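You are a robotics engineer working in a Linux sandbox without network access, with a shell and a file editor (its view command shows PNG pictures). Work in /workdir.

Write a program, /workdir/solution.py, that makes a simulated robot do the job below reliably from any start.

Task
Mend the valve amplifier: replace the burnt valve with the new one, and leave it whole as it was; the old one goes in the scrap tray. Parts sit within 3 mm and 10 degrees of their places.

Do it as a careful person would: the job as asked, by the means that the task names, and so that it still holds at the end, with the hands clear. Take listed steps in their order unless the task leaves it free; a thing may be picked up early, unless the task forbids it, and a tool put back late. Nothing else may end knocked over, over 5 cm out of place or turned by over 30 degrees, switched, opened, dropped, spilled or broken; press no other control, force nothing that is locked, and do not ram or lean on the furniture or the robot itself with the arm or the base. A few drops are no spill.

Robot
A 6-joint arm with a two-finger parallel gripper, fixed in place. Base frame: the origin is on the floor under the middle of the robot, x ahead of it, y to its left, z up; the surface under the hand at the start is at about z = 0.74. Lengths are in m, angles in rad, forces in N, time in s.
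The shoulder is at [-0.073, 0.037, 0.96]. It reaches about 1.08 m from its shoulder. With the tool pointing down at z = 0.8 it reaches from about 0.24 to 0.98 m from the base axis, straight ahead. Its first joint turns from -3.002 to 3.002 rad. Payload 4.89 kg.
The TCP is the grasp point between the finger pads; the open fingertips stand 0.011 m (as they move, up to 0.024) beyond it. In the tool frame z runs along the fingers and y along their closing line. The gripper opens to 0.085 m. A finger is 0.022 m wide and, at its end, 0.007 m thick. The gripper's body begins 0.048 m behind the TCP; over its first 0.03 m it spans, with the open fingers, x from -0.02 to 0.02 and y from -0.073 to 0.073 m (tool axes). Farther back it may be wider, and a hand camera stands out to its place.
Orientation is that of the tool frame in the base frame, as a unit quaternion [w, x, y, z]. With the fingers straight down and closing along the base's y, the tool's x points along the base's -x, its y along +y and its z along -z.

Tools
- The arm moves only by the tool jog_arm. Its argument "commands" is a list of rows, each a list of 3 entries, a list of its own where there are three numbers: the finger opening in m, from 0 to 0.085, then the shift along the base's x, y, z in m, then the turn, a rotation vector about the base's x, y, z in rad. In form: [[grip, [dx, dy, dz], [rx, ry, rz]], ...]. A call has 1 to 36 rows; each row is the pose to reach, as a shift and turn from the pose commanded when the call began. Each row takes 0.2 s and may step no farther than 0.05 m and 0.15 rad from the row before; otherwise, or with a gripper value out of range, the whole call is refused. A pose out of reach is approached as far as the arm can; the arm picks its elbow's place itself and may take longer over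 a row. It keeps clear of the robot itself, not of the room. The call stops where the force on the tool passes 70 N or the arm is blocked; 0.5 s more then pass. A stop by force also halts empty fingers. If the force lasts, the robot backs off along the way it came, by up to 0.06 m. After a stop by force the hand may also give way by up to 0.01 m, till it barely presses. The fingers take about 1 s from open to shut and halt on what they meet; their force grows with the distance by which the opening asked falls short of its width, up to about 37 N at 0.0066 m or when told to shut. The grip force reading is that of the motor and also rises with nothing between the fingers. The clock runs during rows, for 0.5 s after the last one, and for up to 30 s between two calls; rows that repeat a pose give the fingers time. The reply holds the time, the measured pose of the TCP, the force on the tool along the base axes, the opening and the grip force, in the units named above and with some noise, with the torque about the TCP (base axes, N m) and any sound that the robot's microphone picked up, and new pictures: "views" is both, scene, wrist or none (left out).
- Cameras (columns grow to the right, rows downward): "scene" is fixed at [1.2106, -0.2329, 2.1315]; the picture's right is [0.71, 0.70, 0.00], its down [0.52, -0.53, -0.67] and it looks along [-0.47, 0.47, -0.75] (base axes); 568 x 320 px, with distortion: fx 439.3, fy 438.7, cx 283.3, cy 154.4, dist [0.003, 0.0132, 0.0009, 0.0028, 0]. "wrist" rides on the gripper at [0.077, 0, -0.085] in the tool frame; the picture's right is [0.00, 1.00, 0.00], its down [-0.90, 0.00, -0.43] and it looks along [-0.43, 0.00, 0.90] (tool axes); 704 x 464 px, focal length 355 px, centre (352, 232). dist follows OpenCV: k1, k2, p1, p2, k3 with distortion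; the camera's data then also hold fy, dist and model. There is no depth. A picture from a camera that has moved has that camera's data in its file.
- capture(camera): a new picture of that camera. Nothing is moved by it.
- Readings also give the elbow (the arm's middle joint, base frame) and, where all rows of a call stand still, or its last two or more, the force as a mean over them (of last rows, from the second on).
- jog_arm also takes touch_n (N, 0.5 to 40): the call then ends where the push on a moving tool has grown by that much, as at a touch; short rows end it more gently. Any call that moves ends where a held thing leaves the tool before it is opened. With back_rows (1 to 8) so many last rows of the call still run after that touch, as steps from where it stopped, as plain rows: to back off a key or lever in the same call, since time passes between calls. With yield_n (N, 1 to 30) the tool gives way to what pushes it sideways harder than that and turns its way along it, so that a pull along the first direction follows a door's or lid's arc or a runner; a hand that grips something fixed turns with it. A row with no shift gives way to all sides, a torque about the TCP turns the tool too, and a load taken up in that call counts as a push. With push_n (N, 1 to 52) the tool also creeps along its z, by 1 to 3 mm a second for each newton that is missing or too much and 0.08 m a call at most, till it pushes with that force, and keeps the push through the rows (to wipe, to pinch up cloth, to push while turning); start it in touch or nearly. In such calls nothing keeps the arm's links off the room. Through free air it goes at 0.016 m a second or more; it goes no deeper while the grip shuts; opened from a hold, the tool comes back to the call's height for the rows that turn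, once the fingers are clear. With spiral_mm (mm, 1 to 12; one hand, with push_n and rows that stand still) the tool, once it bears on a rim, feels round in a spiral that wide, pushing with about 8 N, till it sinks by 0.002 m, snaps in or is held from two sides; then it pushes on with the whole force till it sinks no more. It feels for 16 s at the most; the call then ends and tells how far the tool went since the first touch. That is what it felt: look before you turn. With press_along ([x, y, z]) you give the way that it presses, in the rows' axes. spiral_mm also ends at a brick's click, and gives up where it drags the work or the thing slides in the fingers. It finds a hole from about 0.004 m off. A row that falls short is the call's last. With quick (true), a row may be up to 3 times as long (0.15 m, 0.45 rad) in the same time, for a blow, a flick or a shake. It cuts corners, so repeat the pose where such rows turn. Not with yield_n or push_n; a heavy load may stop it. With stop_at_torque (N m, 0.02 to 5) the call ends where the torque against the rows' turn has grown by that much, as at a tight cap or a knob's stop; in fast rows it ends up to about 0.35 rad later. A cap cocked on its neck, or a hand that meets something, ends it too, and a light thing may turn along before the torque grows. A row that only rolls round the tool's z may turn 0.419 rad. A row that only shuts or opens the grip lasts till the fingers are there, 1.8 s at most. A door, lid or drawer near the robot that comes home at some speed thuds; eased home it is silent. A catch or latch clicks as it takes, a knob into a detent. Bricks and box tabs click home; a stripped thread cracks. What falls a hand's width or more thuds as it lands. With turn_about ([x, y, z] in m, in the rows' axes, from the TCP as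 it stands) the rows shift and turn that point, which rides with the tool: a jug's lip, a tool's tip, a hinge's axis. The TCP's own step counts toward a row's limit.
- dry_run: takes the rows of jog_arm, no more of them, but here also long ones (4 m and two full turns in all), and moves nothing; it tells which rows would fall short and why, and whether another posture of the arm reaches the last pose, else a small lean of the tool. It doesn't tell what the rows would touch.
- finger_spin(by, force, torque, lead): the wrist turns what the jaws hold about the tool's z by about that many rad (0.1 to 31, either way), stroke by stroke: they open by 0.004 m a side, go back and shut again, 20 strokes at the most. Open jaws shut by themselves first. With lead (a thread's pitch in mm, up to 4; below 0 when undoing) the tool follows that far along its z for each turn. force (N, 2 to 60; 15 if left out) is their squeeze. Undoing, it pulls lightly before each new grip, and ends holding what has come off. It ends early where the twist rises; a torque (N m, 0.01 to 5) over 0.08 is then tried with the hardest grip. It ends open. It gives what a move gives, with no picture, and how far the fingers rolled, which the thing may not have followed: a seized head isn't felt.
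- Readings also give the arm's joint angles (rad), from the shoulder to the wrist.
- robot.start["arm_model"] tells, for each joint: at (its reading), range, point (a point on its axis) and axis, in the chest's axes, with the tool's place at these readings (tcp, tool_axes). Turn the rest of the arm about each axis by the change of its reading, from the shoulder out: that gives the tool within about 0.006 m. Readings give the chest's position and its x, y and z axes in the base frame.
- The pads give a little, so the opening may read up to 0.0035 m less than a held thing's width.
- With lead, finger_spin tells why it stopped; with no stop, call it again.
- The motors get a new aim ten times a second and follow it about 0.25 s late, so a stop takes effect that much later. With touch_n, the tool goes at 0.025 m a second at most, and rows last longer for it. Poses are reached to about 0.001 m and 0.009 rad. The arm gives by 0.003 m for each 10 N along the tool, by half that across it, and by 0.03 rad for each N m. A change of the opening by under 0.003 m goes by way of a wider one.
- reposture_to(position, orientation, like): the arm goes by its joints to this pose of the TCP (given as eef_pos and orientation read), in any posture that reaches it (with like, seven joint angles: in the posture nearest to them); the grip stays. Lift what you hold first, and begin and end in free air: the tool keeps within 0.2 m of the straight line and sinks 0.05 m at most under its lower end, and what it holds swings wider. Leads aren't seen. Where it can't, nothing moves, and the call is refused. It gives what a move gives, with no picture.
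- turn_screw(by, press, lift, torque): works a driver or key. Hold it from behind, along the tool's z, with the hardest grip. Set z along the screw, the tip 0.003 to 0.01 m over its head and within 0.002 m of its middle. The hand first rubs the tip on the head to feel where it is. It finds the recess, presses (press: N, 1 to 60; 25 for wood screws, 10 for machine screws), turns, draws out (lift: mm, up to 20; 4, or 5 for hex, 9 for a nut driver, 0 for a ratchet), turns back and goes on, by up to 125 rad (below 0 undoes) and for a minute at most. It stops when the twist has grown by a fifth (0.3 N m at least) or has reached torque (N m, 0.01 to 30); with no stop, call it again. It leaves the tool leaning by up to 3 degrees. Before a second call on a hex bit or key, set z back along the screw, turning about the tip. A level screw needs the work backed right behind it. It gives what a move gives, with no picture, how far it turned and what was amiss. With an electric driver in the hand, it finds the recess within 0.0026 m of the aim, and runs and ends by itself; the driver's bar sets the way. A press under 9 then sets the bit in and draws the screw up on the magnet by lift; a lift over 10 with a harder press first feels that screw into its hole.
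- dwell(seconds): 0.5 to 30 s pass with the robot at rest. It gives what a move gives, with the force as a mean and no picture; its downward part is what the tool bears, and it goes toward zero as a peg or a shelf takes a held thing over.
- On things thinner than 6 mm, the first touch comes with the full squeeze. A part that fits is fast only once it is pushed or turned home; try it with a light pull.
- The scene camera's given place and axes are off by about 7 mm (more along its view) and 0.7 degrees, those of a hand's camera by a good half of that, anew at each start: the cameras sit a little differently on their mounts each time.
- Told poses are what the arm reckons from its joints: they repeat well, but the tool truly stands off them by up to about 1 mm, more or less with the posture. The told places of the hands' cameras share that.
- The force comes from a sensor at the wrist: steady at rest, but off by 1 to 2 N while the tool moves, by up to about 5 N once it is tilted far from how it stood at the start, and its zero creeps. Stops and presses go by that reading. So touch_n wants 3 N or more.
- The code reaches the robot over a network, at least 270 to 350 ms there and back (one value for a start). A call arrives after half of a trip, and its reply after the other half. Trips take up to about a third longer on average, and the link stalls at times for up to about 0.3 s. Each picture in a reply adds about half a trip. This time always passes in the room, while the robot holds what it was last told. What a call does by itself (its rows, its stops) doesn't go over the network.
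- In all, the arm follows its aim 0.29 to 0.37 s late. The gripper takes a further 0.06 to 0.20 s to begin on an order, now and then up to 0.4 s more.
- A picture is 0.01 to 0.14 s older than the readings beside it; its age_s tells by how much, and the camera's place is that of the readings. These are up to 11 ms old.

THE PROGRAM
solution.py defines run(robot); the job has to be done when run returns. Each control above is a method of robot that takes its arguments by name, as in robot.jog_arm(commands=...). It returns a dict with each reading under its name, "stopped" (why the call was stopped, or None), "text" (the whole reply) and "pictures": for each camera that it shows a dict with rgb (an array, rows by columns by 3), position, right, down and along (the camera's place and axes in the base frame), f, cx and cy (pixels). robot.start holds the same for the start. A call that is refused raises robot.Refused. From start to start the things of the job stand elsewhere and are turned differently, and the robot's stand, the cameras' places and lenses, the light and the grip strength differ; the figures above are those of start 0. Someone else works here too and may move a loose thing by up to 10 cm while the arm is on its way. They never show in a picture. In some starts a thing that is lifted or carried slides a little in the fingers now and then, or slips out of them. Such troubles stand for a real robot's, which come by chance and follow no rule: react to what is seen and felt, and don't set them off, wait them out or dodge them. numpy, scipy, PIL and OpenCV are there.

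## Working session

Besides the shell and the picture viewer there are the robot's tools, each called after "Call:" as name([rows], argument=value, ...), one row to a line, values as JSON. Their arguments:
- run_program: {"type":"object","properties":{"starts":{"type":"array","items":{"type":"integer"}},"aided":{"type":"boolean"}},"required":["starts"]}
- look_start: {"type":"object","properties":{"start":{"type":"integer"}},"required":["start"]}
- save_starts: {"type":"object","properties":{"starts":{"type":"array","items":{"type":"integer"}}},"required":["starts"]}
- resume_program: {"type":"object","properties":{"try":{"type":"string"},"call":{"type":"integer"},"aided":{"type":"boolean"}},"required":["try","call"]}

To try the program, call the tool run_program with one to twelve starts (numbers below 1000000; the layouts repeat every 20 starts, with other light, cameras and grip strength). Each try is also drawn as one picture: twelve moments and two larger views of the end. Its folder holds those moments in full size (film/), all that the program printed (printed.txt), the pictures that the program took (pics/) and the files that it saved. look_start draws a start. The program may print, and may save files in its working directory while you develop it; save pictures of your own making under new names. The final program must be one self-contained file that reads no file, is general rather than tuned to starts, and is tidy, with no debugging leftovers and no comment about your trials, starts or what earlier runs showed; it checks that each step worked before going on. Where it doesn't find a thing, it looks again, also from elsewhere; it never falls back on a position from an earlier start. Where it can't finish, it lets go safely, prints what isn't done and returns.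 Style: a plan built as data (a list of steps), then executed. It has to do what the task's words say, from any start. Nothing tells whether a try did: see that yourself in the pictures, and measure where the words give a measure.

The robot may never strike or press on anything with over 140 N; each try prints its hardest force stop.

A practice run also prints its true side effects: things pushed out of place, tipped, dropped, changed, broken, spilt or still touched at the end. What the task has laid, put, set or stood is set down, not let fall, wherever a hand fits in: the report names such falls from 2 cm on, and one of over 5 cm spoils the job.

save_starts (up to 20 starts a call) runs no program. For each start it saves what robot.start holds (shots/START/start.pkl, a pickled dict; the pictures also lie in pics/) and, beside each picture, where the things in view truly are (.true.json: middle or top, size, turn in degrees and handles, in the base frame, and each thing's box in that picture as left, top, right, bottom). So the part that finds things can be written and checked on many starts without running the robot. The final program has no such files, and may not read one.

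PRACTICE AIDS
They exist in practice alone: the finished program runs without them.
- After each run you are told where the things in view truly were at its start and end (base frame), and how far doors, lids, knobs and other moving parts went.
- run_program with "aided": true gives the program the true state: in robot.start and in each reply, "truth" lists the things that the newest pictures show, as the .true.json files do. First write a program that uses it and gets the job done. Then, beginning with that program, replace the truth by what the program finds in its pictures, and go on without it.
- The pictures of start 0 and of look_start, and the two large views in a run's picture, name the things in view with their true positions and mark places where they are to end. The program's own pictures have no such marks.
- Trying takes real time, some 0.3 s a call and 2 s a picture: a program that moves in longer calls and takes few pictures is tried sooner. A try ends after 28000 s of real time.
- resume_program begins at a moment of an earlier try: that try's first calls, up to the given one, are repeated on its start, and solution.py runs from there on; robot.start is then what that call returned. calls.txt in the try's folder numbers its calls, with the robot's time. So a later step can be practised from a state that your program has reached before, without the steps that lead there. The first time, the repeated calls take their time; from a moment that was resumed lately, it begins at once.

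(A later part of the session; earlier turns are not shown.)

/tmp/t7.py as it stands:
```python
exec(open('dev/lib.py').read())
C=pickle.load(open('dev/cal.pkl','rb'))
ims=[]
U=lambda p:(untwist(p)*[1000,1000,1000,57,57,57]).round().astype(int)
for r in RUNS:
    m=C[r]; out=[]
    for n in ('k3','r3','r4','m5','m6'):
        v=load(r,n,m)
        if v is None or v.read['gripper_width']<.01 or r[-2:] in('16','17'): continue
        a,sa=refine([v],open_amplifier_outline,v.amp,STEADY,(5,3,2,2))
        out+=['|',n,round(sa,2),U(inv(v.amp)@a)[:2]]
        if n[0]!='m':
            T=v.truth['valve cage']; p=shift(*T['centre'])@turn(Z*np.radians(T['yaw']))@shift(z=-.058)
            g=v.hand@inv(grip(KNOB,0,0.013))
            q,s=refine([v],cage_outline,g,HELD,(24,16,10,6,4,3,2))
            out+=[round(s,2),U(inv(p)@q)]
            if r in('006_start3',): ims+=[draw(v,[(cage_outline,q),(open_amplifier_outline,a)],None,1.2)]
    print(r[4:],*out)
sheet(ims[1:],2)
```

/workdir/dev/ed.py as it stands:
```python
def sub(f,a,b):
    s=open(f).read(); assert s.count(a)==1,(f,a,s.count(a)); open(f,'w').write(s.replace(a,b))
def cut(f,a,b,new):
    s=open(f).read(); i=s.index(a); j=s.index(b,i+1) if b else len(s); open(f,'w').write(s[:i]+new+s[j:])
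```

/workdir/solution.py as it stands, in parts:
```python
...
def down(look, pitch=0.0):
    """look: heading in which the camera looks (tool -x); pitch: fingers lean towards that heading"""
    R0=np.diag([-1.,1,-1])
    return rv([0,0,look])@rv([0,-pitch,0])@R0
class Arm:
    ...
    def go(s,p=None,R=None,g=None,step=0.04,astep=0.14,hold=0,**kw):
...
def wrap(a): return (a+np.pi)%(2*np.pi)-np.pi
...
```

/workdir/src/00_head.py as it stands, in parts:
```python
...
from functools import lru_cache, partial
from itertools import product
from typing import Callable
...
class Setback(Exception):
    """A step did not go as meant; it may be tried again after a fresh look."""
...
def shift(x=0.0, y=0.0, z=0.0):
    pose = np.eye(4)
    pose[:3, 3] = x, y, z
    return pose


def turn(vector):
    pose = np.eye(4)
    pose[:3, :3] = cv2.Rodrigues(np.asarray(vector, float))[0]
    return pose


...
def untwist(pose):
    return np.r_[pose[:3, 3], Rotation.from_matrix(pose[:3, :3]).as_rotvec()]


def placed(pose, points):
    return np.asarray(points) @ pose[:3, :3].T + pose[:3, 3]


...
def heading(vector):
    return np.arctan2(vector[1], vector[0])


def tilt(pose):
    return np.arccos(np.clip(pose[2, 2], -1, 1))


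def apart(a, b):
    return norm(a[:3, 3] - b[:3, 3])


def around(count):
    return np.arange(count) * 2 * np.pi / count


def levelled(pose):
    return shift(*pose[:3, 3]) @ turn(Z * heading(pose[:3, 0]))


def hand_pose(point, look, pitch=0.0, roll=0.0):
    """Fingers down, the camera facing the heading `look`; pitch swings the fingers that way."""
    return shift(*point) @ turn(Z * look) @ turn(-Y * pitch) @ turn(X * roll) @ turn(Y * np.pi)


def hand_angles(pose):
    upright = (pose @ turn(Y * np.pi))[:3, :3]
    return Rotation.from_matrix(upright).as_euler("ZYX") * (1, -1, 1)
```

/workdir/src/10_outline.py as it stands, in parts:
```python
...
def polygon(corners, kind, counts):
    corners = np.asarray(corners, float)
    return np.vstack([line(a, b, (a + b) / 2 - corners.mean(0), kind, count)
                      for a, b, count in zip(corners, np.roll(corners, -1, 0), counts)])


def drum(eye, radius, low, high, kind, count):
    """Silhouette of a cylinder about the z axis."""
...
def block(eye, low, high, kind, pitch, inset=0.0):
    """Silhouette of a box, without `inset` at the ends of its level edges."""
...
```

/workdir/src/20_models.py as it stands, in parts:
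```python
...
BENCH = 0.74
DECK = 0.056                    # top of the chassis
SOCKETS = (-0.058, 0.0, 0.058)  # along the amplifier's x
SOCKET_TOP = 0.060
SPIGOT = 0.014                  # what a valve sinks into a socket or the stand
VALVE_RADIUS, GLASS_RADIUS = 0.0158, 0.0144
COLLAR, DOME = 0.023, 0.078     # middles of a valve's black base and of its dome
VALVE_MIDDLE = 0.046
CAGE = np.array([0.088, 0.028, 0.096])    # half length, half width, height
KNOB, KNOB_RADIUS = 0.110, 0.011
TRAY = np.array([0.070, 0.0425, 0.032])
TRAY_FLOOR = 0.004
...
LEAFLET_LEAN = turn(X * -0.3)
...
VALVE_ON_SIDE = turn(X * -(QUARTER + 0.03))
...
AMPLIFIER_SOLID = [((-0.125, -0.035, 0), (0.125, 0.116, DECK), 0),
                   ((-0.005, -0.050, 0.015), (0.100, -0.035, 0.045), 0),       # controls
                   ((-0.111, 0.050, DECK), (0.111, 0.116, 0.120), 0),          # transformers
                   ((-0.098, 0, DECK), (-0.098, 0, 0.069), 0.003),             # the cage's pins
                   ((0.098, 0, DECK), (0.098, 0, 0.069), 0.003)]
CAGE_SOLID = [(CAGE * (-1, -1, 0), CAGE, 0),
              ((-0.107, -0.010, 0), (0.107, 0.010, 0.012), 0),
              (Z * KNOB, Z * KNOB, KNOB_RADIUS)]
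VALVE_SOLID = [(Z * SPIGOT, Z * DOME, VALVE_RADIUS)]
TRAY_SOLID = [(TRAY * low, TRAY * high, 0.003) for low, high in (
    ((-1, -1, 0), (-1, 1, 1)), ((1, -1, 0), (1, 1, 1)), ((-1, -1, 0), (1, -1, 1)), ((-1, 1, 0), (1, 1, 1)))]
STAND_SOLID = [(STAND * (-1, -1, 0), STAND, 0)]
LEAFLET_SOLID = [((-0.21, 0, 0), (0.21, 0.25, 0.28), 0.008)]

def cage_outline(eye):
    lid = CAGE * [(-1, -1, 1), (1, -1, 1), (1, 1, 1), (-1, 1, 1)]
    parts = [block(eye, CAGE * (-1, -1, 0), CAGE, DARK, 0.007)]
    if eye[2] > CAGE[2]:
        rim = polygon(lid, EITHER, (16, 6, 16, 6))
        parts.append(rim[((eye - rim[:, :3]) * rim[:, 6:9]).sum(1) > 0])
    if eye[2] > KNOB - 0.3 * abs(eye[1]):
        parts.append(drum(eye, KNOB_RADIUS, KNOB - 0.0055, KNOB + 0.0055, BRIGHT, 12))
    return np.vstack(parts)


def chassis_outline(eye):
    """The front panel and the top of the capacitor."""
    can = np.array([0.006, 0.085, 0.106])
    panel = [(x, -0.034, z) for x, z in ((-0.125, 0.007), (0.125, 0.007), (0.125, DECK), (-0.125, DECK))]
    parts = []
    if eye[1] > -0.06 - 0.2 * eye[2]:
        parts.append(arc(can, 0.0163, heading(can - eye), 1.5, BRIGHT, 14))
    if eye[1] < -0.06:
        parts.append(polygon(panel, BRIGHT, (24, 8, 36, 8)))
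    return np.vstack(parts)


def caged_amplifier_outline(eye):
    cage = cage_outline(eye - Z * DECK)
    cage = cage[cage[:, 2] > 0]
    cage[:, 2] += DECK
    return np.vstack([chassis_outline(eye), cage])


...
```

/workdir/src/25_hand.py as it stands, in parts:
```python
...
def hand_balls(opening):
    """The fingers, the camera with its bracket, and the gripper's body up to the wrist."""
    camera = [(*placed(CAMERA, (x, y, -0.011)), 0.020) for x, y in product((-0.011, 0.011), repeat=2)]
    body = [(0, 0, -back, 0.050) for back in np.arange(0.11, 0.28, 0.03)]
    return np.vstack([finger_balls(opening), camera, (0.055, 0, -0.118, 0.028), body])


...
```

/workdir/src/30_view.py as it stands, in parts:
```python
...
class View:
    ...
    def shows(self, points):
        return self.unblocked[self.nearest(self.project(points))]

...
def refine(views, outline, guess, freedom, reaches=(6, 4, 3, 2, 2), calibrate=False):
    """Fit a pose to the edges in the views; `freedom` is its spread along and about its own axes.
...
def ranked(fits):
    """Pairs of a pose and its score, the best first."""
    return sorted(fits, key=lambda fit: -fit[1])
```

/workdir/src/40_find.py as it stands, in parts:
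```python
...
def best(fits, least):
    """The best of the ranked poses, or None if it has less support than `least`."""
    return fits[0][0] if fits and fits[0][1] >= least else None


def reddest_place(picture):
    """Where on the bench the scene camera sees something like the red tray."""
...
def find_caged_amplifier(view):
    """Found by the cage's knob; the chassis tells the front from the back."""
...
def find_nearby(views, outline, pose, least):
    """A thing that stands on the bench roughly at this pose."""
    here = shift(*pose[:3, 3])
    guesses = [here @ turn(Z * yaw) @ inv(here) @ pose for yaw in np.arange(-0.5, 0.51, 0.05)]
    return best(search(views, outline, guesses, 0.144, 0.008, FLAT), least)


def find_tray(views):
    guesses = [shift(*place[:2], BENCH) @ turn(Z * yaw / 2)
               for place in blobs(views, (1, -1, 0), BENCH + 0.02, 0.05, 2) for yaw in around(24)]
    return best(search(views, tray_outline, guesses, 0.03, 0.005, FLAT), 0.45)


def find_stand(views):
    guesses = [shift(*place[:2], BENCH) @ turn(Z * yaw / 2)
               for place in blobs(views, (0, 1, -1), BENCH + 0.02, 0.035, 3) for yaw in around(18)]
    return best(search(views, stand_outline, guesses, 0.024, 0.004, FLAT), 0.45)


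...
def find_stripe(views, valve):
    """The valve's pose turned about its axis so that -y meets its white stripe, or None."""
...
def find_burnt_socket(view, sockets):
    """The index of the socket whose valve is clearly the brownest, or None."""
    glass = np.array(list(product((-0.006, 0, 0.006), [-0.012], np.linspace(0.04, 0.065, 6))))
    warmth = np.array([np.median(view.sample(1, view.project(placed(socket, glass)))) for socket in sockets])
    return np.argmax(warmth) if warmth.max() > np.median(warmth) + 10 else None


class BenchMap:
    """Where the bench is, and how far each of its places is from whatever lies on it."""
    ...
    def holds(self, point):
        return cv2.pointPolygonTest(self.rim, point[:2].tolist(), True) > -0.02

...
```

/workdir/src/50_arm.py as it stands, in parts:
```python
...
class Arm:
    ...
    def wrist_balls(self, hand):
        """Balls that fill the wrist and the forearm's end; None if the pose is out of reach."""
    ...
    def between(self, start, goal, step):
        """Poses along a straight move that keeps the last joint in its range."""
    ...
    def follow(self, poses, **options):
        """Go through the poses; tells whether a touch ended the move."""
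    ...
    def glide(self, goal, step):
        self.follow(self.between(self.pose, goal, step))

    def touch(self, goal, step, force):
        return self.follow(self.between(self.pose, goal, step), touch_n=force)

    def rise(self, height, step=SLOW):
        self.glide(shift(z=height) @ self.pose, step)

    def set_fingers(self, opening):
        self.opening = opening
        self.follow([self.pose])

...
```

```bash
cd /workdir && python3 - <<'E'
exec(open('dev/ed.py').read())
f='src/20_models.py'
sub(f,'CAGE = np.array([0.088, 0.028, 0.096])    #','CAGE = np.array([0.0875, 0.0274, 0.096])    #')
sub(f,'KNOB, KNOB_RADIUS = 0.110, 0.011','KNOB, KNOB_RADIUS = 0.1095, 0.011')
cut(f,'def cage_outline','def chassis_outline','''def cage_outline(eye):
    body = block(eye, (-0.085, -CAGE[1], 0.0064), (0.085, *CAGE[1:]), DARK, 0.007)
    lid = polygon(CAGE * [(-1, -1, 1), (1, -1, 1), (1, 1, 1), (-1, 1, 1)], DARK, (24, 8, 24, 8))
    lid[((eye - lid[:, :3]) * lid[:, 6:9]).sum(1) > 0, 9:] = EITHER
    parts = [body[body[:, 2] < CAGE[2]], lid]
    if eye[2] > KNOB - 0.3 * abs(eye[1]):
        parts.append(drum(eye, KNOB_RADIUS, KNOB - 0.0055, KNOB + 0.0055, BRIGHT, 12))
    return np.vstack(parts)


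''')
sub(f,'cage = cage[cage[:, 2] > 0]','cage = cage[cage[:, 2] > 0.007]')
E
python3 /tmp/t7.py | cut -c1-135
cat > src/60_job.py <<'E'
# --------------------------------------------------------------- the bench

OVERVIEW = hand_pose((0, -0.08, 0.38), QUARTER, -0.2)      # hand poses in the amplifier's frame
FRONT_VIEW = hand_pose((0, -0.05, 0.21), QUARTER, 0.15)
SIDE_VIEWS = [hand_pose((0.05 * side, -0.03, 0.28), QUARTER + 1.27 * side) for side in (-1, 1)]
ROBOT_SOLID = [(-Z, -0.3 * Z, 0.2), (-Z, 0 * Z, 0.1)]
BENCH_SOLID = [((-2, -2, -0.1), (2, 2, 0), 0)]
MARGIN = 0.012                  # kept from everything on the way
HOVER = 0.05


@dataclass(eq=False)
class Thing:
    name: str
    outline: Callable
    solid: list
    finder: Callable = None
    pose: np.ndarray = None
    seat: np.ndarray = None     # its place in the amplifier's frame
    fitted: bool = False

    def balls(self):
        return np.array([(*point, rounding) for low, high, rounding in self.solid for point in product(
            *(np.linspace(a, b, int(np.ceil((b - a) / 0.02)) + 1) for a, b in zip(low, high)))])


def moved(pose, balls):
    return np.column_stack([placed(pose, balls[:, :3]), balls[:, 3]])


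def gap(balls, solid, pose):
    local = placed(inv(pose), balls[:, :3])
    return min((norm(local - np.clip(local, low, high), axis=1) - balls[:, 3]).min() - rounding
               for low, high, rounding in solid)


class Job:
    """What is known of the bench, and the ways of moving and looking about on it."""

    def __init__(self, robot):
        self.arm = Arm(robot)
        self.amplifier = Thing("amplifier", caged_amplifier_outline, AMPLIFIER_SOLID)
        self.cage = Thing("cage", cage_outline, CAGE_SOLID, find_cages, seat=shift(z=DECK), fitted=True)
        self.valves = [Thing("valve", valve_outline, VALVE_SOLID, seat=shift(x, 0, SOCKET_TOP - SPIGOT), fitted=True)
                       for x in SOCKETS]
        self.burnt = Thing("burnt valve", burnt_valve_outline, VALVE_SOLID,
                           partial(find_valves, burnt_valve_outline, DOME, Y), fitted=True)
        self.new = Thing("new valve", valve_outline, VALVE_SOLID, partial(find_valves, valve_outline, COLLAR, -Y))
        self.tray = Thing("scrap tray", tray_outline, TRAY_SOLID)
        self.stand = Thing("stand", stand_outline, STAND_SOLID)
        self.leaflet = Thing("leaflet", leaflet_outline, LEAFLET_SOLID)
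        self.map = None
        self.held = None
        self.grasp = None           # the hand in the held part's frame
        self.stances = cycle([(0, 0, 0), (0.05, 0.08, 0.5), (-0.08, 0.05, -0.5)])

    @property
    def things(self):
        return [self.amplifier, self.cage, *self.valves, self.burnt, self.new, self.tray, self.stand, self.leaflet]

    def place_amplifier(self, pose):
        self.amplifier.pose = pose
        for part in self.things:
            if part.fitted and part.seat is not None:
                part.pose = pose @ part.seat

    def gaps(self, hand, opening, ignore=None, load=None):
        """Distances of the arm, and of the balls `load`, from all obstacles; -1 if out of reach."""
        wrist = self.arm.wrist_balls(hand)
        if wrist is None:
            return np.array([-1.0])
        own = hand_balls(round(opening, 3))
        tool = moved(hand, own if load is None else np.vstack([own, load]))
        balls = np.vstack([tool, wrist])
        return np.array([gap(tool, ROBOT_SOLID, shift(*self.arm.shoulder)), gap(balls, BENCH_SOLID, shift(z=BENCH))]
                        + [gap(balls, thing.solid, thing.pose) for thing in self.things
                           if thing.pose is not None and thing is not ignore])

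    def clear(self, poses):
        load = moved(inv(self.grasp), self.held.balls()) if self.held else None
        return all(self.gaps(pose, self.arm.width, self.held, load).min() > MARGIN for pose in poses)

    def travel(self, goal):
        """Up, across at the lowest clear height, and down."""
        arm, start = self.arm, self.arm.pose
        for height in np.arange(min(start[2, 3], goal[2, 3]), BENCH + 0.5, 0.01):
            above, over = (shift(z=max(0.0, height - pose[2, 3])) @ pose for pose in (start, goal))
            if self.clear(arm.between(above, over, GENTLE)):
                step = GENTLE if self.held else BRISK
                for corner, pace in ((above, step / 2), (over, step), (goal, step / 2)):
                    if np.abs(untwist(inv(arm.pose) @ corner)).max() > 0.002:
                        arm.glide(corner, pace)
                return
        raise Setback("the arm has no clear way")

    def look_from(self, hand):
        """A picture from the nearest pose that is clear and within reach."""
        inward = (self.arm.shoulder - hand[:3, 3]) * (1, 1, 0)
        for up, back, swing in sorted(product(np.arange(0, 0.2, 0.02), np.arange(-0.2, 0.3, 0.02), (0, 0.3, -0.3)),
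                                      key=lambda change: np.abs(change) @ (1, 1, 0.1)):
            pose = shift(*(up * Z + back * inward / norm(inward))) @ hand @ turn(Z * swing)
            if self.clear([pose]):
                self.travel(pose)
                return self.arm.look()
        raise Setback("the camera cannot get to a viewpoint")

    def close_up(self, point, side):
        """A slanted picture of a point, from this angle round it."""
        look = heading(point - self.arm.shoulder) + side
        return self.look_from(hand_pose(point, look, 0.25) @ shift(-0.01, 0, -0.17))

    def admits(self, views, floor, point):
        """Whether a loose part may be at this point on this floor, with two views to show it."""
        body = np.array([[*point[:2], BENCH + DECK / 2, 0]])
        on_amplifier = gap(body, AMPLIFIER_SOLID, self.amplifier.pose) <= 0
        return (on_amplifier == (floor > BENCH) and self.map.holds(point)
                and gap(body, LEAFLET_SOLID, self.leaflet.pose) > 0 and sum(view.shows(point) for view in views) > 1)

    def examine(self, part, guess):
        """Look at a loose part from two sides; tells whether it is there."""
        middle = placed(guess, Z * VALVE_MIDDLE)
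        views = [self.close_up(middle, side) for side in (-0.6, 0.9)]
        pose, support = refine(views, part.outline, guess, LOOSE, (12, 8, 6, 4, 3, 2, 2))
        if support > 0.45:
            part.pose = pose
        return support > 0.45

    def confirm(self, thing, view, freedom):
        """Bring a thing's pose up to date from a picture of where it was."""
        pose, support = refine([view], thing.outline, thing.pose, freedom, (8, 5, 3, 2, 2))
        if support < 0.4:
            raise Setback(f"the {thing.name} is no longer where it was")
        if thing is self.amplifier:
            self.place_amplifier(pose)
        thing.pose = pose


def find_amplifier(job):
    """Search the bench, beginning where the scene camera shows the tray."""
    shoulder = job.arm.shoulder
    hint = reddest_place(job.arm.robot.start["pictures"]["scene"])
    ring = [shoulder + placed(turn(Z * angle), 0.62 * X) for angle in np.arange(-2.1, 2.2, 0.3)]
    for place in [hint] + sorted(ring, key=lambda point: norm(point - hint)):
        guess = find_caged_amplifier(job.look_from(hand_pose((*place[:2], BENCH + 0.42), heading(place - shoulder), -0.1)))
        pose = None if guess is None else find_caged_amplifier(job.look_from(guess @ OVERVIEW))
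        if pose is not None:
            job.place_amplifier(pose)
            job.leaflet.pose = pose @ shift(y=0.125) @ LEAFLET_LEAN
            return
    raise Setback("the amplifier is not in sight")


def calibrate_camera(job):
    """Fit the wrist camera's mounting to pictures of the amplifier from four sides."""
    guess = job.amplifier.pose
    views = [job.look_from(guess @ stance) for stance in (OVERVIEW, SIDE_VIEWS[0], FRONT_VIEW, SIDE_VIEWS[1])]
    pose, support = refine(views, caged_amplifier_outline, guess, (0.01, 0.01, 0.001, 0, 0, 0.05),
                           (14, 10, 7, 5, 3, 2, 2), calibrate=True)
    if support < 0.6:
        job.arm.mounting[:] = np.eye(4)
        raise Setback("the pictures of the amplifier do not agree")
    job.place_amplifier(pose)


def survey(job):
    """Find everything anew, each time from another stance."""
    x, y, yaw = next(job.stances)
    front = job.amplifier.pose @ shift(x, y)
    views = [job.look_from(front @ turn(Z * yaw) @ OVERVIEW)]
    side = np.sign(placed(inv(front), BenchMap(views, job.amplifier.pose).middle)[0])
    views += [job.look_from(front @ shift(side * way) @ turn(Z * yaw) @ OVERVIEW) for way in (0.2, 0.45)]

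    pose = find_nearby(views, job.amplifier.outline, job.amplifier.pose, 0.4)
    if pose is None:
        raise Setback("the amplifier is not in sight")
    if apart(pose, job.amplifier.pose) > 0.004:
        job.place_amplifier(levelled(pose))
    job.map = BenchMap(views, job.amplifier.pose)
    leaflet = find_nearby(views, leaflet_outline, pose @ shift(y=0.2) @ LEAFLET_LEAN, 0.3)
    job.leaflet.pose = job.leaflet.pose if leaflet is None else leaflet
    job.stand.pose, job.tray.pose = find_stand(views), find_tray(views)
    if job.tray.pose is None:
        raise Setback("the scrap tray is not in sight")
    for part in (job.cage, job.burnt, job.new):
        if not part.fitted and part is not job.held:
            seek(job, part, views)


def seek(job, part, views):
    """Find a loose part in the survey's views and make sure of it from close by."""
    last = part.pose
    if last is not None:
        pose, support = refine(views, part.outline, last, STEADY, (2, 2))
        if support > 0.55 and apart(pose, last) < 0.002:
            return
    fits = [fit for floor in (BENCH, BENCH + DECK) for fit in part.finder(views, floor, partial(job.admits, views, floor))]
    others = [other for other in (*job.valves, job.burnt, job.new)
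              if other not in (part, job.held) and other.pose is not None and part is not job.cage]
    taken = [placed(other.pose, Z * VALVE_MIDDLE) for other in others]
    for guess, support in ranked(fits):
        middle = placed(guess, Z * VALVE_MIDDLE)
        if support < 0.35 or any(norm(middle - place) < 0.02 for place in taken):
            continue
        if part is job.cage and guess[:3, 0] @ last[:3, 0] < 0:
            guess = guess @ turn(Z * np.pi)
        part.pose = guess
        if job.examine(part, guess):
            return
        part.pose = last
        taken.append(middle)
    raise Setback(f"the {part.name} is not in sight")


E
cat > src/70_handle.py <<'E'
# ---------------------------------------------------------- handling parts

def crowding(job, part, hand):
    """How tight it is for the open hand to come down to this pose; infinite where it cannot."""
    total = 0.0
    for height in (0, 0.02, HOVER):
        gaps = job.gaps(shift(z=height) @ hand, READY, part)
        if gaps.min() < 0.0005:
            return np.inf
        total += np.exp(-gaps / 0.008).sum()
    return total


def easiest(job, part, poses, grasp):
    """The cost and the pose of the part that suits the grasp best; earlier ones are preferred."""
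    return min(((crowding(job, part, pose @ grasp) + 0.1 * rank / len(poses), pose)
                for rank, pose in enumerate(poses)), key=lambda option: option[0])


def choose_grasp(job, part, grips, targets, spins=(0,)):
    """The part's pose and a grasp that fits there and at one of the targets, or None."""
    options = []
    for rank, grasp in enumerate(grips):
        here, pose = easiest(job, part, [part.pose @ turn(Z * spin) for spin in spins], grasp)
        there = easiest(job, part, targets, grasp)[0] if here < np.inf else np.inf
        if there < np.inf:
            options.append((here + there + 0.3 * rank / len(grips), pose, grasp))
    return min(options, key=lambda option: option[0])[1:] if options else None


def take_hold(job, part, choice):
    """Come down round the part, looking again on the way, and shut the fingers on it."""
    if choice is None:
        raise Setback(f"the hand has no room to take the {part.name}")
    arm = job.arm
    part.pose, grasp = choice
    freedom = np.minimum(FLAT if tilt(part.pose) < 0.8 else LYING, HELD)
    arm.set_fingers(READY)
    job.travel(shift(z=HOVER) @ part.pose @ grasp)
    job.confirm(part, arm.look(), freedom)
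    arm.glide(shift(z=HOVER) @ part.pose @ grasp, SLOW)
    if arm.touch(part.pose @ grasp, SLOW, 4):
        raise Setback(f"the hand met something on its way to the {part.name}")
    job.confirm(part, arm.look(), freedom)
    arm.glide(part.pose @ grasp, SLOW)
    arm.set_fingers(0)
    if not arm.holding or arm.width > 2 * VALVE_RADIUS + 0.002:
        raise Setback(f"the fingers did not get the {part.name}")
    job.held, job.grasp, part.fitted = part, inv(part.pose) @ arm.pose, False
    job.amplifier.outline = caged_amplifier_outline if job.cage.fitted else open_amplifier_outline


def pick(job, part, choice):
    take_hold(job, part, choice)
    job.arm.rise(0.025)


def hover(job, target, height):
    """Carry the held part to above the target, and see how it sits in the fingers by now."""
    job.travel(shift(z=height) @ target @ job.grasp)
    view, part = job.arm.look(), job.held
    pose = best(ranked([refine([view], part.outline, view.hand @ inv(job.grasp), HELD, (*wide, 6, 4, 3, 2))
                        for wide in ((), (24, 16, 10))]), 0.4)
    if pose is None:
        raise Setback(f"the {part.name} has shifted in the fingers")
    job.grasp = inv(pose) @ view.hand
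    return view


def let_go(job):
    job.held.pose, job.held = job.arm.pose @ inv(job.grasp), None
    job.arm.set_fingers(READY)
    job.arm.rise(HOVER)


def set_down(job, target):
    """Lower the held part from above the target till it is borne, and let go."""
    arm, goal = job.arm, target @ job.grasp
    arm.glide(shift(z=arm.pose[2, 3] - goal[2, 3]) @ goal, SLOW)
    if arm.touch(shift(z=0.007) @ goal, SLOW, 4):
        raise Setback(f"something is in the way of the {job.held.name}")
    if not arm.touch(shift(z=-0.008) @ goal, CREEP, 3):
        raise Setback(f"nothing bears the {job.held.name}")
    let_go(job)


def put(job, targets):
    target = easiest(job, job.held, targets, job.grasp)[1]
    hover(job, target, 0.03)
    set_down(job, target)


def press_home(job):
    """Bring the held part straight down into its seat and press till it snaps in."""
    arm, part = job.arm, job.held
    goal = job.amplifier.pose @ part.seat @ job.grasp
    for height in (0.022, 0.018):
        arm.glide(shift(z=height) @ goal, SLOW)
    arm.heard = ""
    arm.touch(shift(z=-0.006) @ goal, CREEP, 5)
    if arm.pose[2, 3] > goal[2, 3] + 0.006:
        raise Setback(f"the {part.name} does not go in")
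    arm.touch(shift(z=-0.008) @ arm.pose, CREEP, 12)
    if "snap" not in arm.heard:
        raise Setback(f"the {part.name} has not snapped in")
    let_go(job)


E
cat > src/80_steps.py <<'E'
# ------------------------------------------------------------------- steps

def bench_spots(job, half_length, half_width, count):
    """Free places on the bench that the arm reaches from above, well apart, the best first."""
    chosen = []
    for spot in job.map.spots(half_length, half_width, job.amplifier.pose):
        if 0.36 < norm((spot[:3, 3] - job.arm.shoulder)[:2]) < 0.8 and all(apart(spot, other) > 0.03 for other in chosen):
            chosen.append(spot)
        if len(chosen) == count:
            return chosen
    raise Setback("the bench has no free place")


def stand_new_valve_up(job):
    """A lying valve is stood on its foot; out of a tight corner it is first laid in the open."""
    valve = job.new
    for _ in range(3):
        spots = [spot @ turn(Z * yaw) for spot in bench_spots(job, 0.07, 0.07, 2) for yaw in around(12)]
        lying = [spot @ shift(z=0.015) @ VALVE_ON_SIDE @ shift(z=-VALVE_MIDDLE) for spot in spots]
        if not job.held:
            if tilt(valve.pose) < 0.2:
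                return
            valve.pose = valve.pose @ turn(Z * (heading(valve.pose[2]) + QUARTER))
            pick(job, valve, choose_grasp(job, valve, SLANTED_GRIPS, spots) or choose_grasp(job, valve, CROSS_GRIPS, lying))
        put(job, spots if job.grasp[2, 2] < -0.5 else lying)
        survey(job)
    raise Setback("the new valve does not stay upright")


def right_cage(job):
    """A cage on its side is tipped back on to its foot about its lower edge."""
    cage, arm = job.cage, job.arm
    if job.held or tilt(cage.pose) < 0.8:
        return
    low = -np.sign(cage.pose[2, 1])
    edge = shift(y=low * CAGE[1])
    stages = [edge @ turn(X * low * angle) @ inv(edge) for angle in np.linspace(0, tilt(cage.pose), 25)]
    grips = [turn(Z * QUARTER * (1 - low)) @ grasp for grasp in SLANTED_KNOB_GRIPS]
    take_hold(job, cage, choose_grasp(job, cage, grips, [cage.pose @ stages[-1]]))
    arm.follow([cage.pose @ stage @ job.grasp for stage in stages[1:]])
    let_go(job)
    if not job.examine(cage, cage.pose) or tilt(cage.pose) > 0.2:
        raise Setback("the cage does not stand")


def take_cage_off(job):
    spots = bench_spots(job, 0.107, 0.145, 3)
    if not job.held:
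        pick(job, job.cage, choose_grasp(job, job.cage, KNOB_GRIPS, spots))
    put(job, spots)


def tell_burnt_valve(job):
    index = find_burnt_socket(job.look_from(job.amplifier.pose @ FRONT_VIEW), [valve.pose for valve in job.valves])
    if index is None:
        raise Setback("no valve looks burnt")
    job.burnt.seat = job.new.seat = job.valves.pop(index).seat
    job.place_amplifier(job.amplifier.pose)


def lies_in_tray(job, valve):
    ends = placed(inv(job.tray.pose) @ valve.pose, [Z * COLLAR, Z * DOME])
    return (np.abs(ends) < TRAY).all()


def tray_places(job):
    return [job.tray.pose @ turn(Z * (side * QUARTER + slew)) @ shift(y=-0.012, z=TRAY_FLOOR + 0.015)
            @ VALVE_ON_SIDE @ shift(z=-VALVE_MIDDLE) for slew in (0, 0.25, -0.25) for side in (1, -1)]


def scrap_burnt_valve(job):
    valve = job.burnt
    if not job.held:
        if lies_in_tray(job, valve):
            return
        spins = sorted(wrap(around(16)), key=abs) if tilt(valve.pose) < 0.8 else [heading(valve.pose[2]) + QUARTER]
        grips = SLANTED_GRIPS if tilt(valve.pose) < 0.8 else CROSS_GRIPS + SLANTED_GRIPS
        pick(job, valve, choose_grasp(job, valve, grips, tray_places(job), spins))
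    cost, target = easiest(job, valve, tray_places(job), job.grasp)
    if cost == np.inf:
        raise Setback("the hand has no room at the scrap tray")
    in_tray = inv(job.tray.pose) @ target
    job.confirm(job.tray, hover(job, target, 0.07), FLAT)
    set_down(job, job.tray.pose @ in_tray)


def check_scrap(job):
    views = [job.close_up(job.tray.pose[:3, 3] + Z * TRAY[2], side) for side in (-0.6, 0.9)]
    seek(job, job.burnt, views)
    if not lies_in_tray(job, job.burnt):
        raise Setback("the burnt valve is not in the scrap tray")


def read_stripe(view, valve, freedom):
    """The valve's pose with its stripe towards -y, or None where the view does not show it."""
    turned = find_stripe([view], valve)
    return None if turned is None else refine([view], striped_valve_outline, turned, freedom, (4, 3, 2))[0]


def fit_new_valve(job):
    valve = job.new
    if not job.held:
        for side in (0.9, -0.6, -2.1, 2.4, 0.15, 1.65, -1.35):
            view = job.close_up(placed(valve.pose, Z * COLLAR), side)
            striped = read_stripe(view, valve.pose, HELD)
            if striped is not None:
                break
        else:
            raise Setback("the new valve's stripe is not in sight")
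        valve.pose = levelled(valve.pose @ turn(Z * untwist(inv(valve.pose) @ striped)[5]))
        pick(job, valve, choose_grasp(job, valve, TOP_GRIPS, [job.amplifier.pose @ valve.seat]))
    for height in (HOVER, 0.026):
        view = hover(job, job.amplifier.pose @ valve.seat, height)
        job.confirm(job.amplifier, view, STEADY)
        striped = read_stripe(view, view.hand @ inv(job.grasp), HELD)
        if striped is None:
            raise Setback("the stripe of the valve in the hand is not in sight")
        job.grasp = inv(striped) @ view.hand
    press_home(job)


def put_cage_back(job):
    cage = job.cage
    if not job.held:
        pick(job, cage, choose_grasp(job, cage, KNOB_GRIPS, [job.amplifier.pose @ cage.seat]))
    for height in (0.1, 0.026):
        job.confirm(job.amplifier, hover(job, job.amplifier.pose @ cage.seat, height), STEADY)
    press_home(job)


def check_seated(job, part, outline):
    """Measure the part against its place on the amplifier."""
    view = job.look_from(job.amplifier.pose @ shift(part.seat[0, 3]) @ FRONT_VIEW)
    job.confirm(job.amplifier, view, STEADY)
    home = job.amplifier.pose @ part.seat
    pose, support = refine([view], outline, home, (0.003, 0.0005, 0.003, 0.005, 0.02, 0.2), (8, 5, 3, 2, 2))
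    off = untwist(inv(home) @ pose)
    print(f"The {part.name} sits {1000 * norm(off[:3]):.1f} mm and {np.degrees(norm(off[3:])):.1f} degrees off.")
    if support < 0.45 or norm(off[:3]) > 0.003 or norm(off[3:]) > np.radians(6):
        raise Setback(f"the {part.name} does not sit right")
    part.pose, part.fitted = home, True


def check_new_valve(job):
    check_seated(job, job.new, striped_valve_outline)


def check_cage(job):
    check_seated(job, job.cage, cage_outline)


def withdraw(job):
    job.look_from(job.amplifier.pose @ shift(y=-0.1) @ OVERVIEW)


def back_off(job):
    """After a setback: note what was lost and get the hand free."""
    arm = job.arm
    if job.held and not arm.holding:
        job.held.pose, job.held = arm.pose @ inv(job.grasp), None
    if not job.held:
        arm.set_fingers(max(READY, arm.width))
    if arm.pose[2, 3] < BENCH + 0.25:
        arm.rise(0.03)


# -------------------------------------------------------------------- plan

@dataclass
class Step:
    goal: str
    actions: tuple                          # the last ones check the outcome
    recovery: tuple = (back_off, survey)    # run before each further attempt
    attempts: int = 6


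PLAN = [
    Step("find the amplifier", (find_amplifier, calibrate_camera), (back_off,), 3),
    Step("find the new valve and the scrap tray", (survey,), (back_off,)),
    Step("stand the new valve ready", (stand_new_valve_up,)),
    Step("take the cage off", (right_cage, take_cage_off, survey)),
    Step("tell which valve is burnt", (tell_burnt_valve,)),
    Step("lay the burnt valve in the scrap tray", (scrap_burnt_valve, check_scrap)),
    Step("press the new valve home, stripe to the arrow", (fit_new_valve, check_new_valve)),
    Step("put the cage back", (right_cage, put_cage_back, check_cage)),
    Step("take the hand away", (withdraw,), (back_off,)),
]


def carry_out(job, step):
    for attempt in range(step.attempts):
        try:
            for action in (step.recovery if attempt else ()) + step.actions:
                action(job)
            return True
        except (Setback, job.arm.robot.Refused) as setback:
            print(f"Setback ({step.goal}): {setback}.")
    return False


def run(robot):
    job = Job(robot)
    for number, step in enumerate(PLAN):
        if not carry_out(job, step):
            print("Not done: " + "; ".join(left.goal for left in PLAN[number:]) + ".")
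            return
    print("Done.")
E
cat > dev/trace.py <<'E'


# ---- development tracing (never part of the final file)
import pickle as _pk, time as _tm, traceback as _tb
np.set_printoptions(precision=4,suppress=True,linewidth=200)
_S=dict(n=0,calls=0,truth=None,job=None)
def _U(p): return None if p is None else (untwist(p)*[1000,1000,1000,57.3,57.3,57.3]).round(1).tolist()
def _H(p): return np.r_[p[:3,3]*1000,np.degrees(hand_angles(p))].round(1).tolist()
class _Robot:
    def __init__(s,r): s.r=r; s.start=r.start; s.Refused=r.Refused
    def jog_arm(s,**k):
        _S['calls']+=1
        r=s.r.jog_arm(**k); w,*q=r['orientation']; p=shift(*r['eef_pos'])@turn(Rotation.from_quat([*q,w]).as_rotvec())
        print('   jog',_S['calls'],'t',r['t'],len(k['commands']),k.get('touch_n',''),_H(p),'w',r['gripper_width'],r['grasp_force'],'F',r.get('mean force',r['force']),r.get('heard',''),(r['stopped'] or '')[:40])
        return r
    def capture(s,**k):
        _S['calls']+=1
        r=s.r.capture(**k); j=_S['job']
        _pk.dump(dict(pic=r['pictures']['wrist'],read={k:v for k,v in j.arm.reply.items() if k!='pictures'},truth=r.get('truth'),mount=j.arm.mounting.copy(),poses={t.name:t.pose for t in j.things},grasp=j.grasp),open(f"v{_S['calls']:03d}.pkl",'wb'))
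        t=r.get('truth'); o=''
        if t:
            t=[x for x in t if x['name'] in('valve','valve cage','burnt valve','scrap')][2:]; t=[f"{x['name']} {x.get('centre',x.get('top'))} {x['yaw']} {x.get('tilt')}" for x in t]
            o=' | '.join(x for x in t if x not in (_S['truth'] or ())); _S['truth']=t
        print('   pic',_S['calls'],o)
        return r
    def __getattr__(s,n):
        _S['calls']+=1
        return getattr(s.r,n)
def _wrapf(name):
    f=globals()[name]
    def g(*a,**k):
        t=_tm.process_time(); r=f(*a,**k); c=_tb.extract_stack()[-2].name
        if name=='refine':
            if c not in('search','find_caged_amplifier') and _tb.extract_stack()[-3].name not in('search','find_caged_amplifier'): print('  fit',c,a[1].__name__[:-8],round(r[1],2),_U(r[0]),'d',_U(inv(a[2])@r[0]))
        elif name=='search': print('  search',a[1].__name__[:-8],len(a[2]),[(_U(p)[:3],round(float(s),2)) for p,s in r[:2]],round(_tm.process_time()-t,1))
        elif name=='choose_grasp': print('  choose',a[1].name,r and (_H(r[0]@r[1]),_H(r[1])),round(_tm.process_time()-t,1))
        elif name=='carry_out': print('STEP',a[1].goal,r,'call',_S['calls'])
        return r
    globals()[name]=g
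for _n in('refine','search','choose_grasp','carry_out'): _wrapf(_n)
_init=Job.__init__
def _ji(s,r): _init(s,r); _S['job']=s
Job.__init__=_ji
_run=run
def run(robot):
    try: _run(_Robot(robot))
    except Exception: print(_tb.format_exc()); raise
    finally: print(' '*3000)
E
cat > dev/mk.sh <<'E'
cd /workdir; cat src/*.py $@ > solution.py; python3 -c "import ast;ast.parse(open('/workdir/solution.py').read())" && python3 solution.py && wc -l solution.py
E
sh dev/mk.sh dev/trace.py
```

```text
start0 | k3 0.87 [ 1 -1] 0.93 [ 0 -1  0  0  0  0] | r3 0.89 [ 0 -1] 0.92 [0 0 0 0 0 0] | r4 0.95 [ 0 -1] 0.93 [ 0 -1  0  0  0  0] | m5 
start2 | k3 0.89 [0 0] 0.89 [0 0 0 0 0 0] | m5 0.94 [0 0] | m6 0.91 [0 0]
start3 | k3 0.87 [ 0 -1] 0.77 [ 0 -1  0  0  0  0] | r3 0.83 [ 0 -1] 0.8 [ 0 -2  0 -1  0  0] | r4 0.86 [ 0 -1] 0.84 [ 0 -1  0 -1  0  0] 
start4 | k3 0.88 [ 0 -1] 0.9 [ 0 -1  0  0  0  0] | r3 0.88 [ 0 -1] 0.89 [ 1 -1  0  0  0  0] | r4 0.86 [ 0 -1] 0.91 [1 0 0 0 0 0]
start1 | k3 0.89 [ 1 -2] 0.97 [ 0 -2  1  0  0  0] | r3 0.88 [ 1 -2] 0.97 [ 1 -1  1  0  0  0] | r4 0.83 [ 1 -2] 0.96 [ 1 -1  1  0  0  0]
start10 | k3 0.88 [-1  0] 0.95 [-1  1  1  0  0  0] | r3 0.85 [-1  0] 0.94 [-1  0  0  0  0  0] | r4 0.85 [-1  0] 0.94 [-1  0  1  0  0  0
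start11 | k3 0.88 [ 1 -1] 0.96 [ 1 -1 -1  0  0  0] | r3 0.87 [ 1 -1] 0.95 [ 1 -1 -1  0  0  0] | r4 0.81 [ 1 -1] 0.95 [ 2 -1 -1  0  0  0
start13 | k3 0.89 [ 0 -2] 0.94 [ 0 -1  1  0  0  0] | m5 0.95 [ 0 -2] | m6 0.9 [ 0 -1]
start15 | k3 0.88 [ 1 -1] 0.96 [1 0 1 0 0 0] | r3 0.88 [ 2 -1] 0.97 [ 2 -3  0 -2  0  0] | r4 0.87 [ 2 -1] 0.89 [ 1 -2  0 -2  0  0]
start16
start17
start19 | k3 0.87 [0 0] 0.91 [0 0 0 0 0 0] | m5 0.97 [0 0] | m6 0.95 [0 0]
start5 | k3 0.86 [-1 -1] 0.92 [-1  0 -1  0  0  0] | r3 0.88 [-1 -1] 0.94 [-1  0 -1  0  0  0] | r4 0.87 [-1 -1] 0.94 [-1  0 -1  0  0  0]
start6 | k3 0.84 [ 0 -1] 0.86 [-1 -1  0  0  0  0] | r3 0.87 [ 0 -1] 0.89 [0 0 0 0 0 0] | r4 0.87 [ 0 -1] 0.91 [0 0 0 0 0 0] | m5 0.96 [
start8 | k3 0.88 [0 2] 0.85 [0 1 1 0 0 0] | m5 0.96 [0 2] | m6 0.93 [0 2]
start9 | k3 0.89 [ 3 -1] 0.92 [ 3 -1  0  0  0  0] | r3 0.88 [ 3 -1] 0.87 [3 0 0 0 0 0] | r4 0.86 [ 3 -1] 0.9 [3 0 0 0 0 0]
1332 solution.py
```

```bash
cd /workdir && sed -i 's/^from itertools import product/from itertools import cycle, product/' src/00_head.py && sh dev/mk.sh dev/trace.py; wc -l src/*
```

```text
1332 solution.py
   85 src/00_head.py
   74 src/10_outline.py
  123 src/20_models.py
   57 src/25_hand.py
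  146 src/30_view.py
  169 src/40_find.py
  102 src/50_arm.py
  213 src/60_job.py
  108 src/70_handle.py
  207 src/80_steps.py
 1284 total
```

Call:
run_program(starts=[0,4,19], aided=true)

```text
start 0: the program ran to its end; ended at 346 s after 164 calls; force stops 0; side effects: none; picture: runs/008_start0/film.png
truly, at the start (base frame, m): valve middle [0.472, 0.57, 0.832], turned 0.0 degrees; valve middle [0.53, 0.57, 0.832], turned 0.0 degrees; valve middle [0.479, 0.462, 0.786], turned 72.0 degrees; valve cage middle [0.53, 0.57, 0.854], turned 0.0 degrees; burnt valve middle [0.588, 0.57, 0.832], turned 0.0 degrees; scrap top [0.68, 0.43, 0.744], turned 0.0 degrees; blue power lead middle [0.04, 0.722, 0.742]; orange power lead middle [0.11, 0.752, 0.742]; green power plug middle [-0.013, 0.78, 0.745], turned 0.0 degrees
truly, at the end (base frame, m): valve middle [0.472, 0.57, 0.832], turned 0.0 degrees; valve middle [0.53, 0.57, 0.832], turned 0.0 degrees; valve middle [0.479, 0.462, 0.786], turned 72.0 degrees; valve cage middle [0.129, 0.47, 0.798], turned 90.0 degrees; burnt valve middle [0.588, 0.57, 0.832], turned 0.0 degrees; scrap top [0.68, 0.43, 0.744], turned 0.0 degrees; blue power lead middle [0.04, 0.722, 0.742]; green power plug middle [-0.013, 0.78, 0.745], turned 0.0 degrees

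start 4: the program ran to its end; ended at 906 s after 382 calls; force stops 0; side effects: va cage is still touched; picture: runs/008_start4/film.png
truly, at the start (base frame, m): valve middle [0.422, 0.62, 0.832], turned 0.0 degrees; valve middle [0.48, 0.62, 0.832], turned 0.0 degrees; valve middle [0.442, 0.53, 0.755], turned -70.0 degrees; valve cage middle [0.48, 0.62, 0.854], turned 0.0 degrees; burnt valve middle [0.538, 0.62, 0.832], turned 0.0 degrees; scrap top [0.63, 0.48, 0.744], turned 0.0 degrees; valve stand middle [0.384, 0.474, 0.752], turned -8.0 degrees; amplifier chassis middle [0.48, 0.654, 0.799], turned 0.0 degrees
truly, at the end (base frame, m): valve middle [0.422, 0.62, 0.832], turned 0.0 degrees; valve middle [0.48, 0.62, 0.832], turned 0.0 degrees; valve middle [0.538, 0.62, 0.832], turned 0.0 degrees; valve cage middle [-0.092, 0.592, 1.055], turned -29.0 degrees; burnt valve middle [0.642, 0.489, 0.759], turned 93.0 degrees; scrap top [0.63, 0.48, 0.744], turned 0.0 degrees; blue power lead middle [-0.01, 0.772, 0.742]; green power plug middle [-0.064, 0.83, 0.745], turned 0.0 degrees

start 19: the program ran to its end; ended at 430 s after 197 calls; force stops 0; side effects: none; picture: runs/008_start19/film.png
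truly, at the start (base frame, m): valve middle [0.522, 0.62, 0.832], turned 0.0 degrees; valve middle [0.58, 0.62, 0.832], turned 0.0 degrees; valve middle [0.499, 0.51, 0.786], turned 124.0 degrees; valve cage middle [0.58, 0.62, 0.854], turned 0.0 degrees; burnt valve middle [0.638, 0.62, 0.832], turned 0.0 degrees; scrap top [0.73, 0.48, 0.744], turned 0.0 degrees; valve stand middle [0.41, 0.49, 0.752], turned 0.0 degrees
truly, at the end (base frame, m): valve middle [0.522, 0.62, 0.832], turned 0.0 degrees; valve middle [0.58, 0.62, 0.832], turned 0.0 degrees; valve middle [0.638, 0.62, 0.832], turned -2.0 degrees; valve cage middle [0.58, 0.62, 0.854], turned 0.0 degrees; burnt valve middle [0.743, 0.489, 0.759], turned 92.0 degrees; scrap top [0.73, 0.48, 0.744], turned 0.0 degrees; scrap tray middle [0.73, 0.48, 0.756], turned 0.0 degrees; amplifier chassis middle [0.58, 0.654, 0.799], turned 0.0 degrees; valve stand middle [0.41, 0.49, 0.752], turned 0.0 degrees
```

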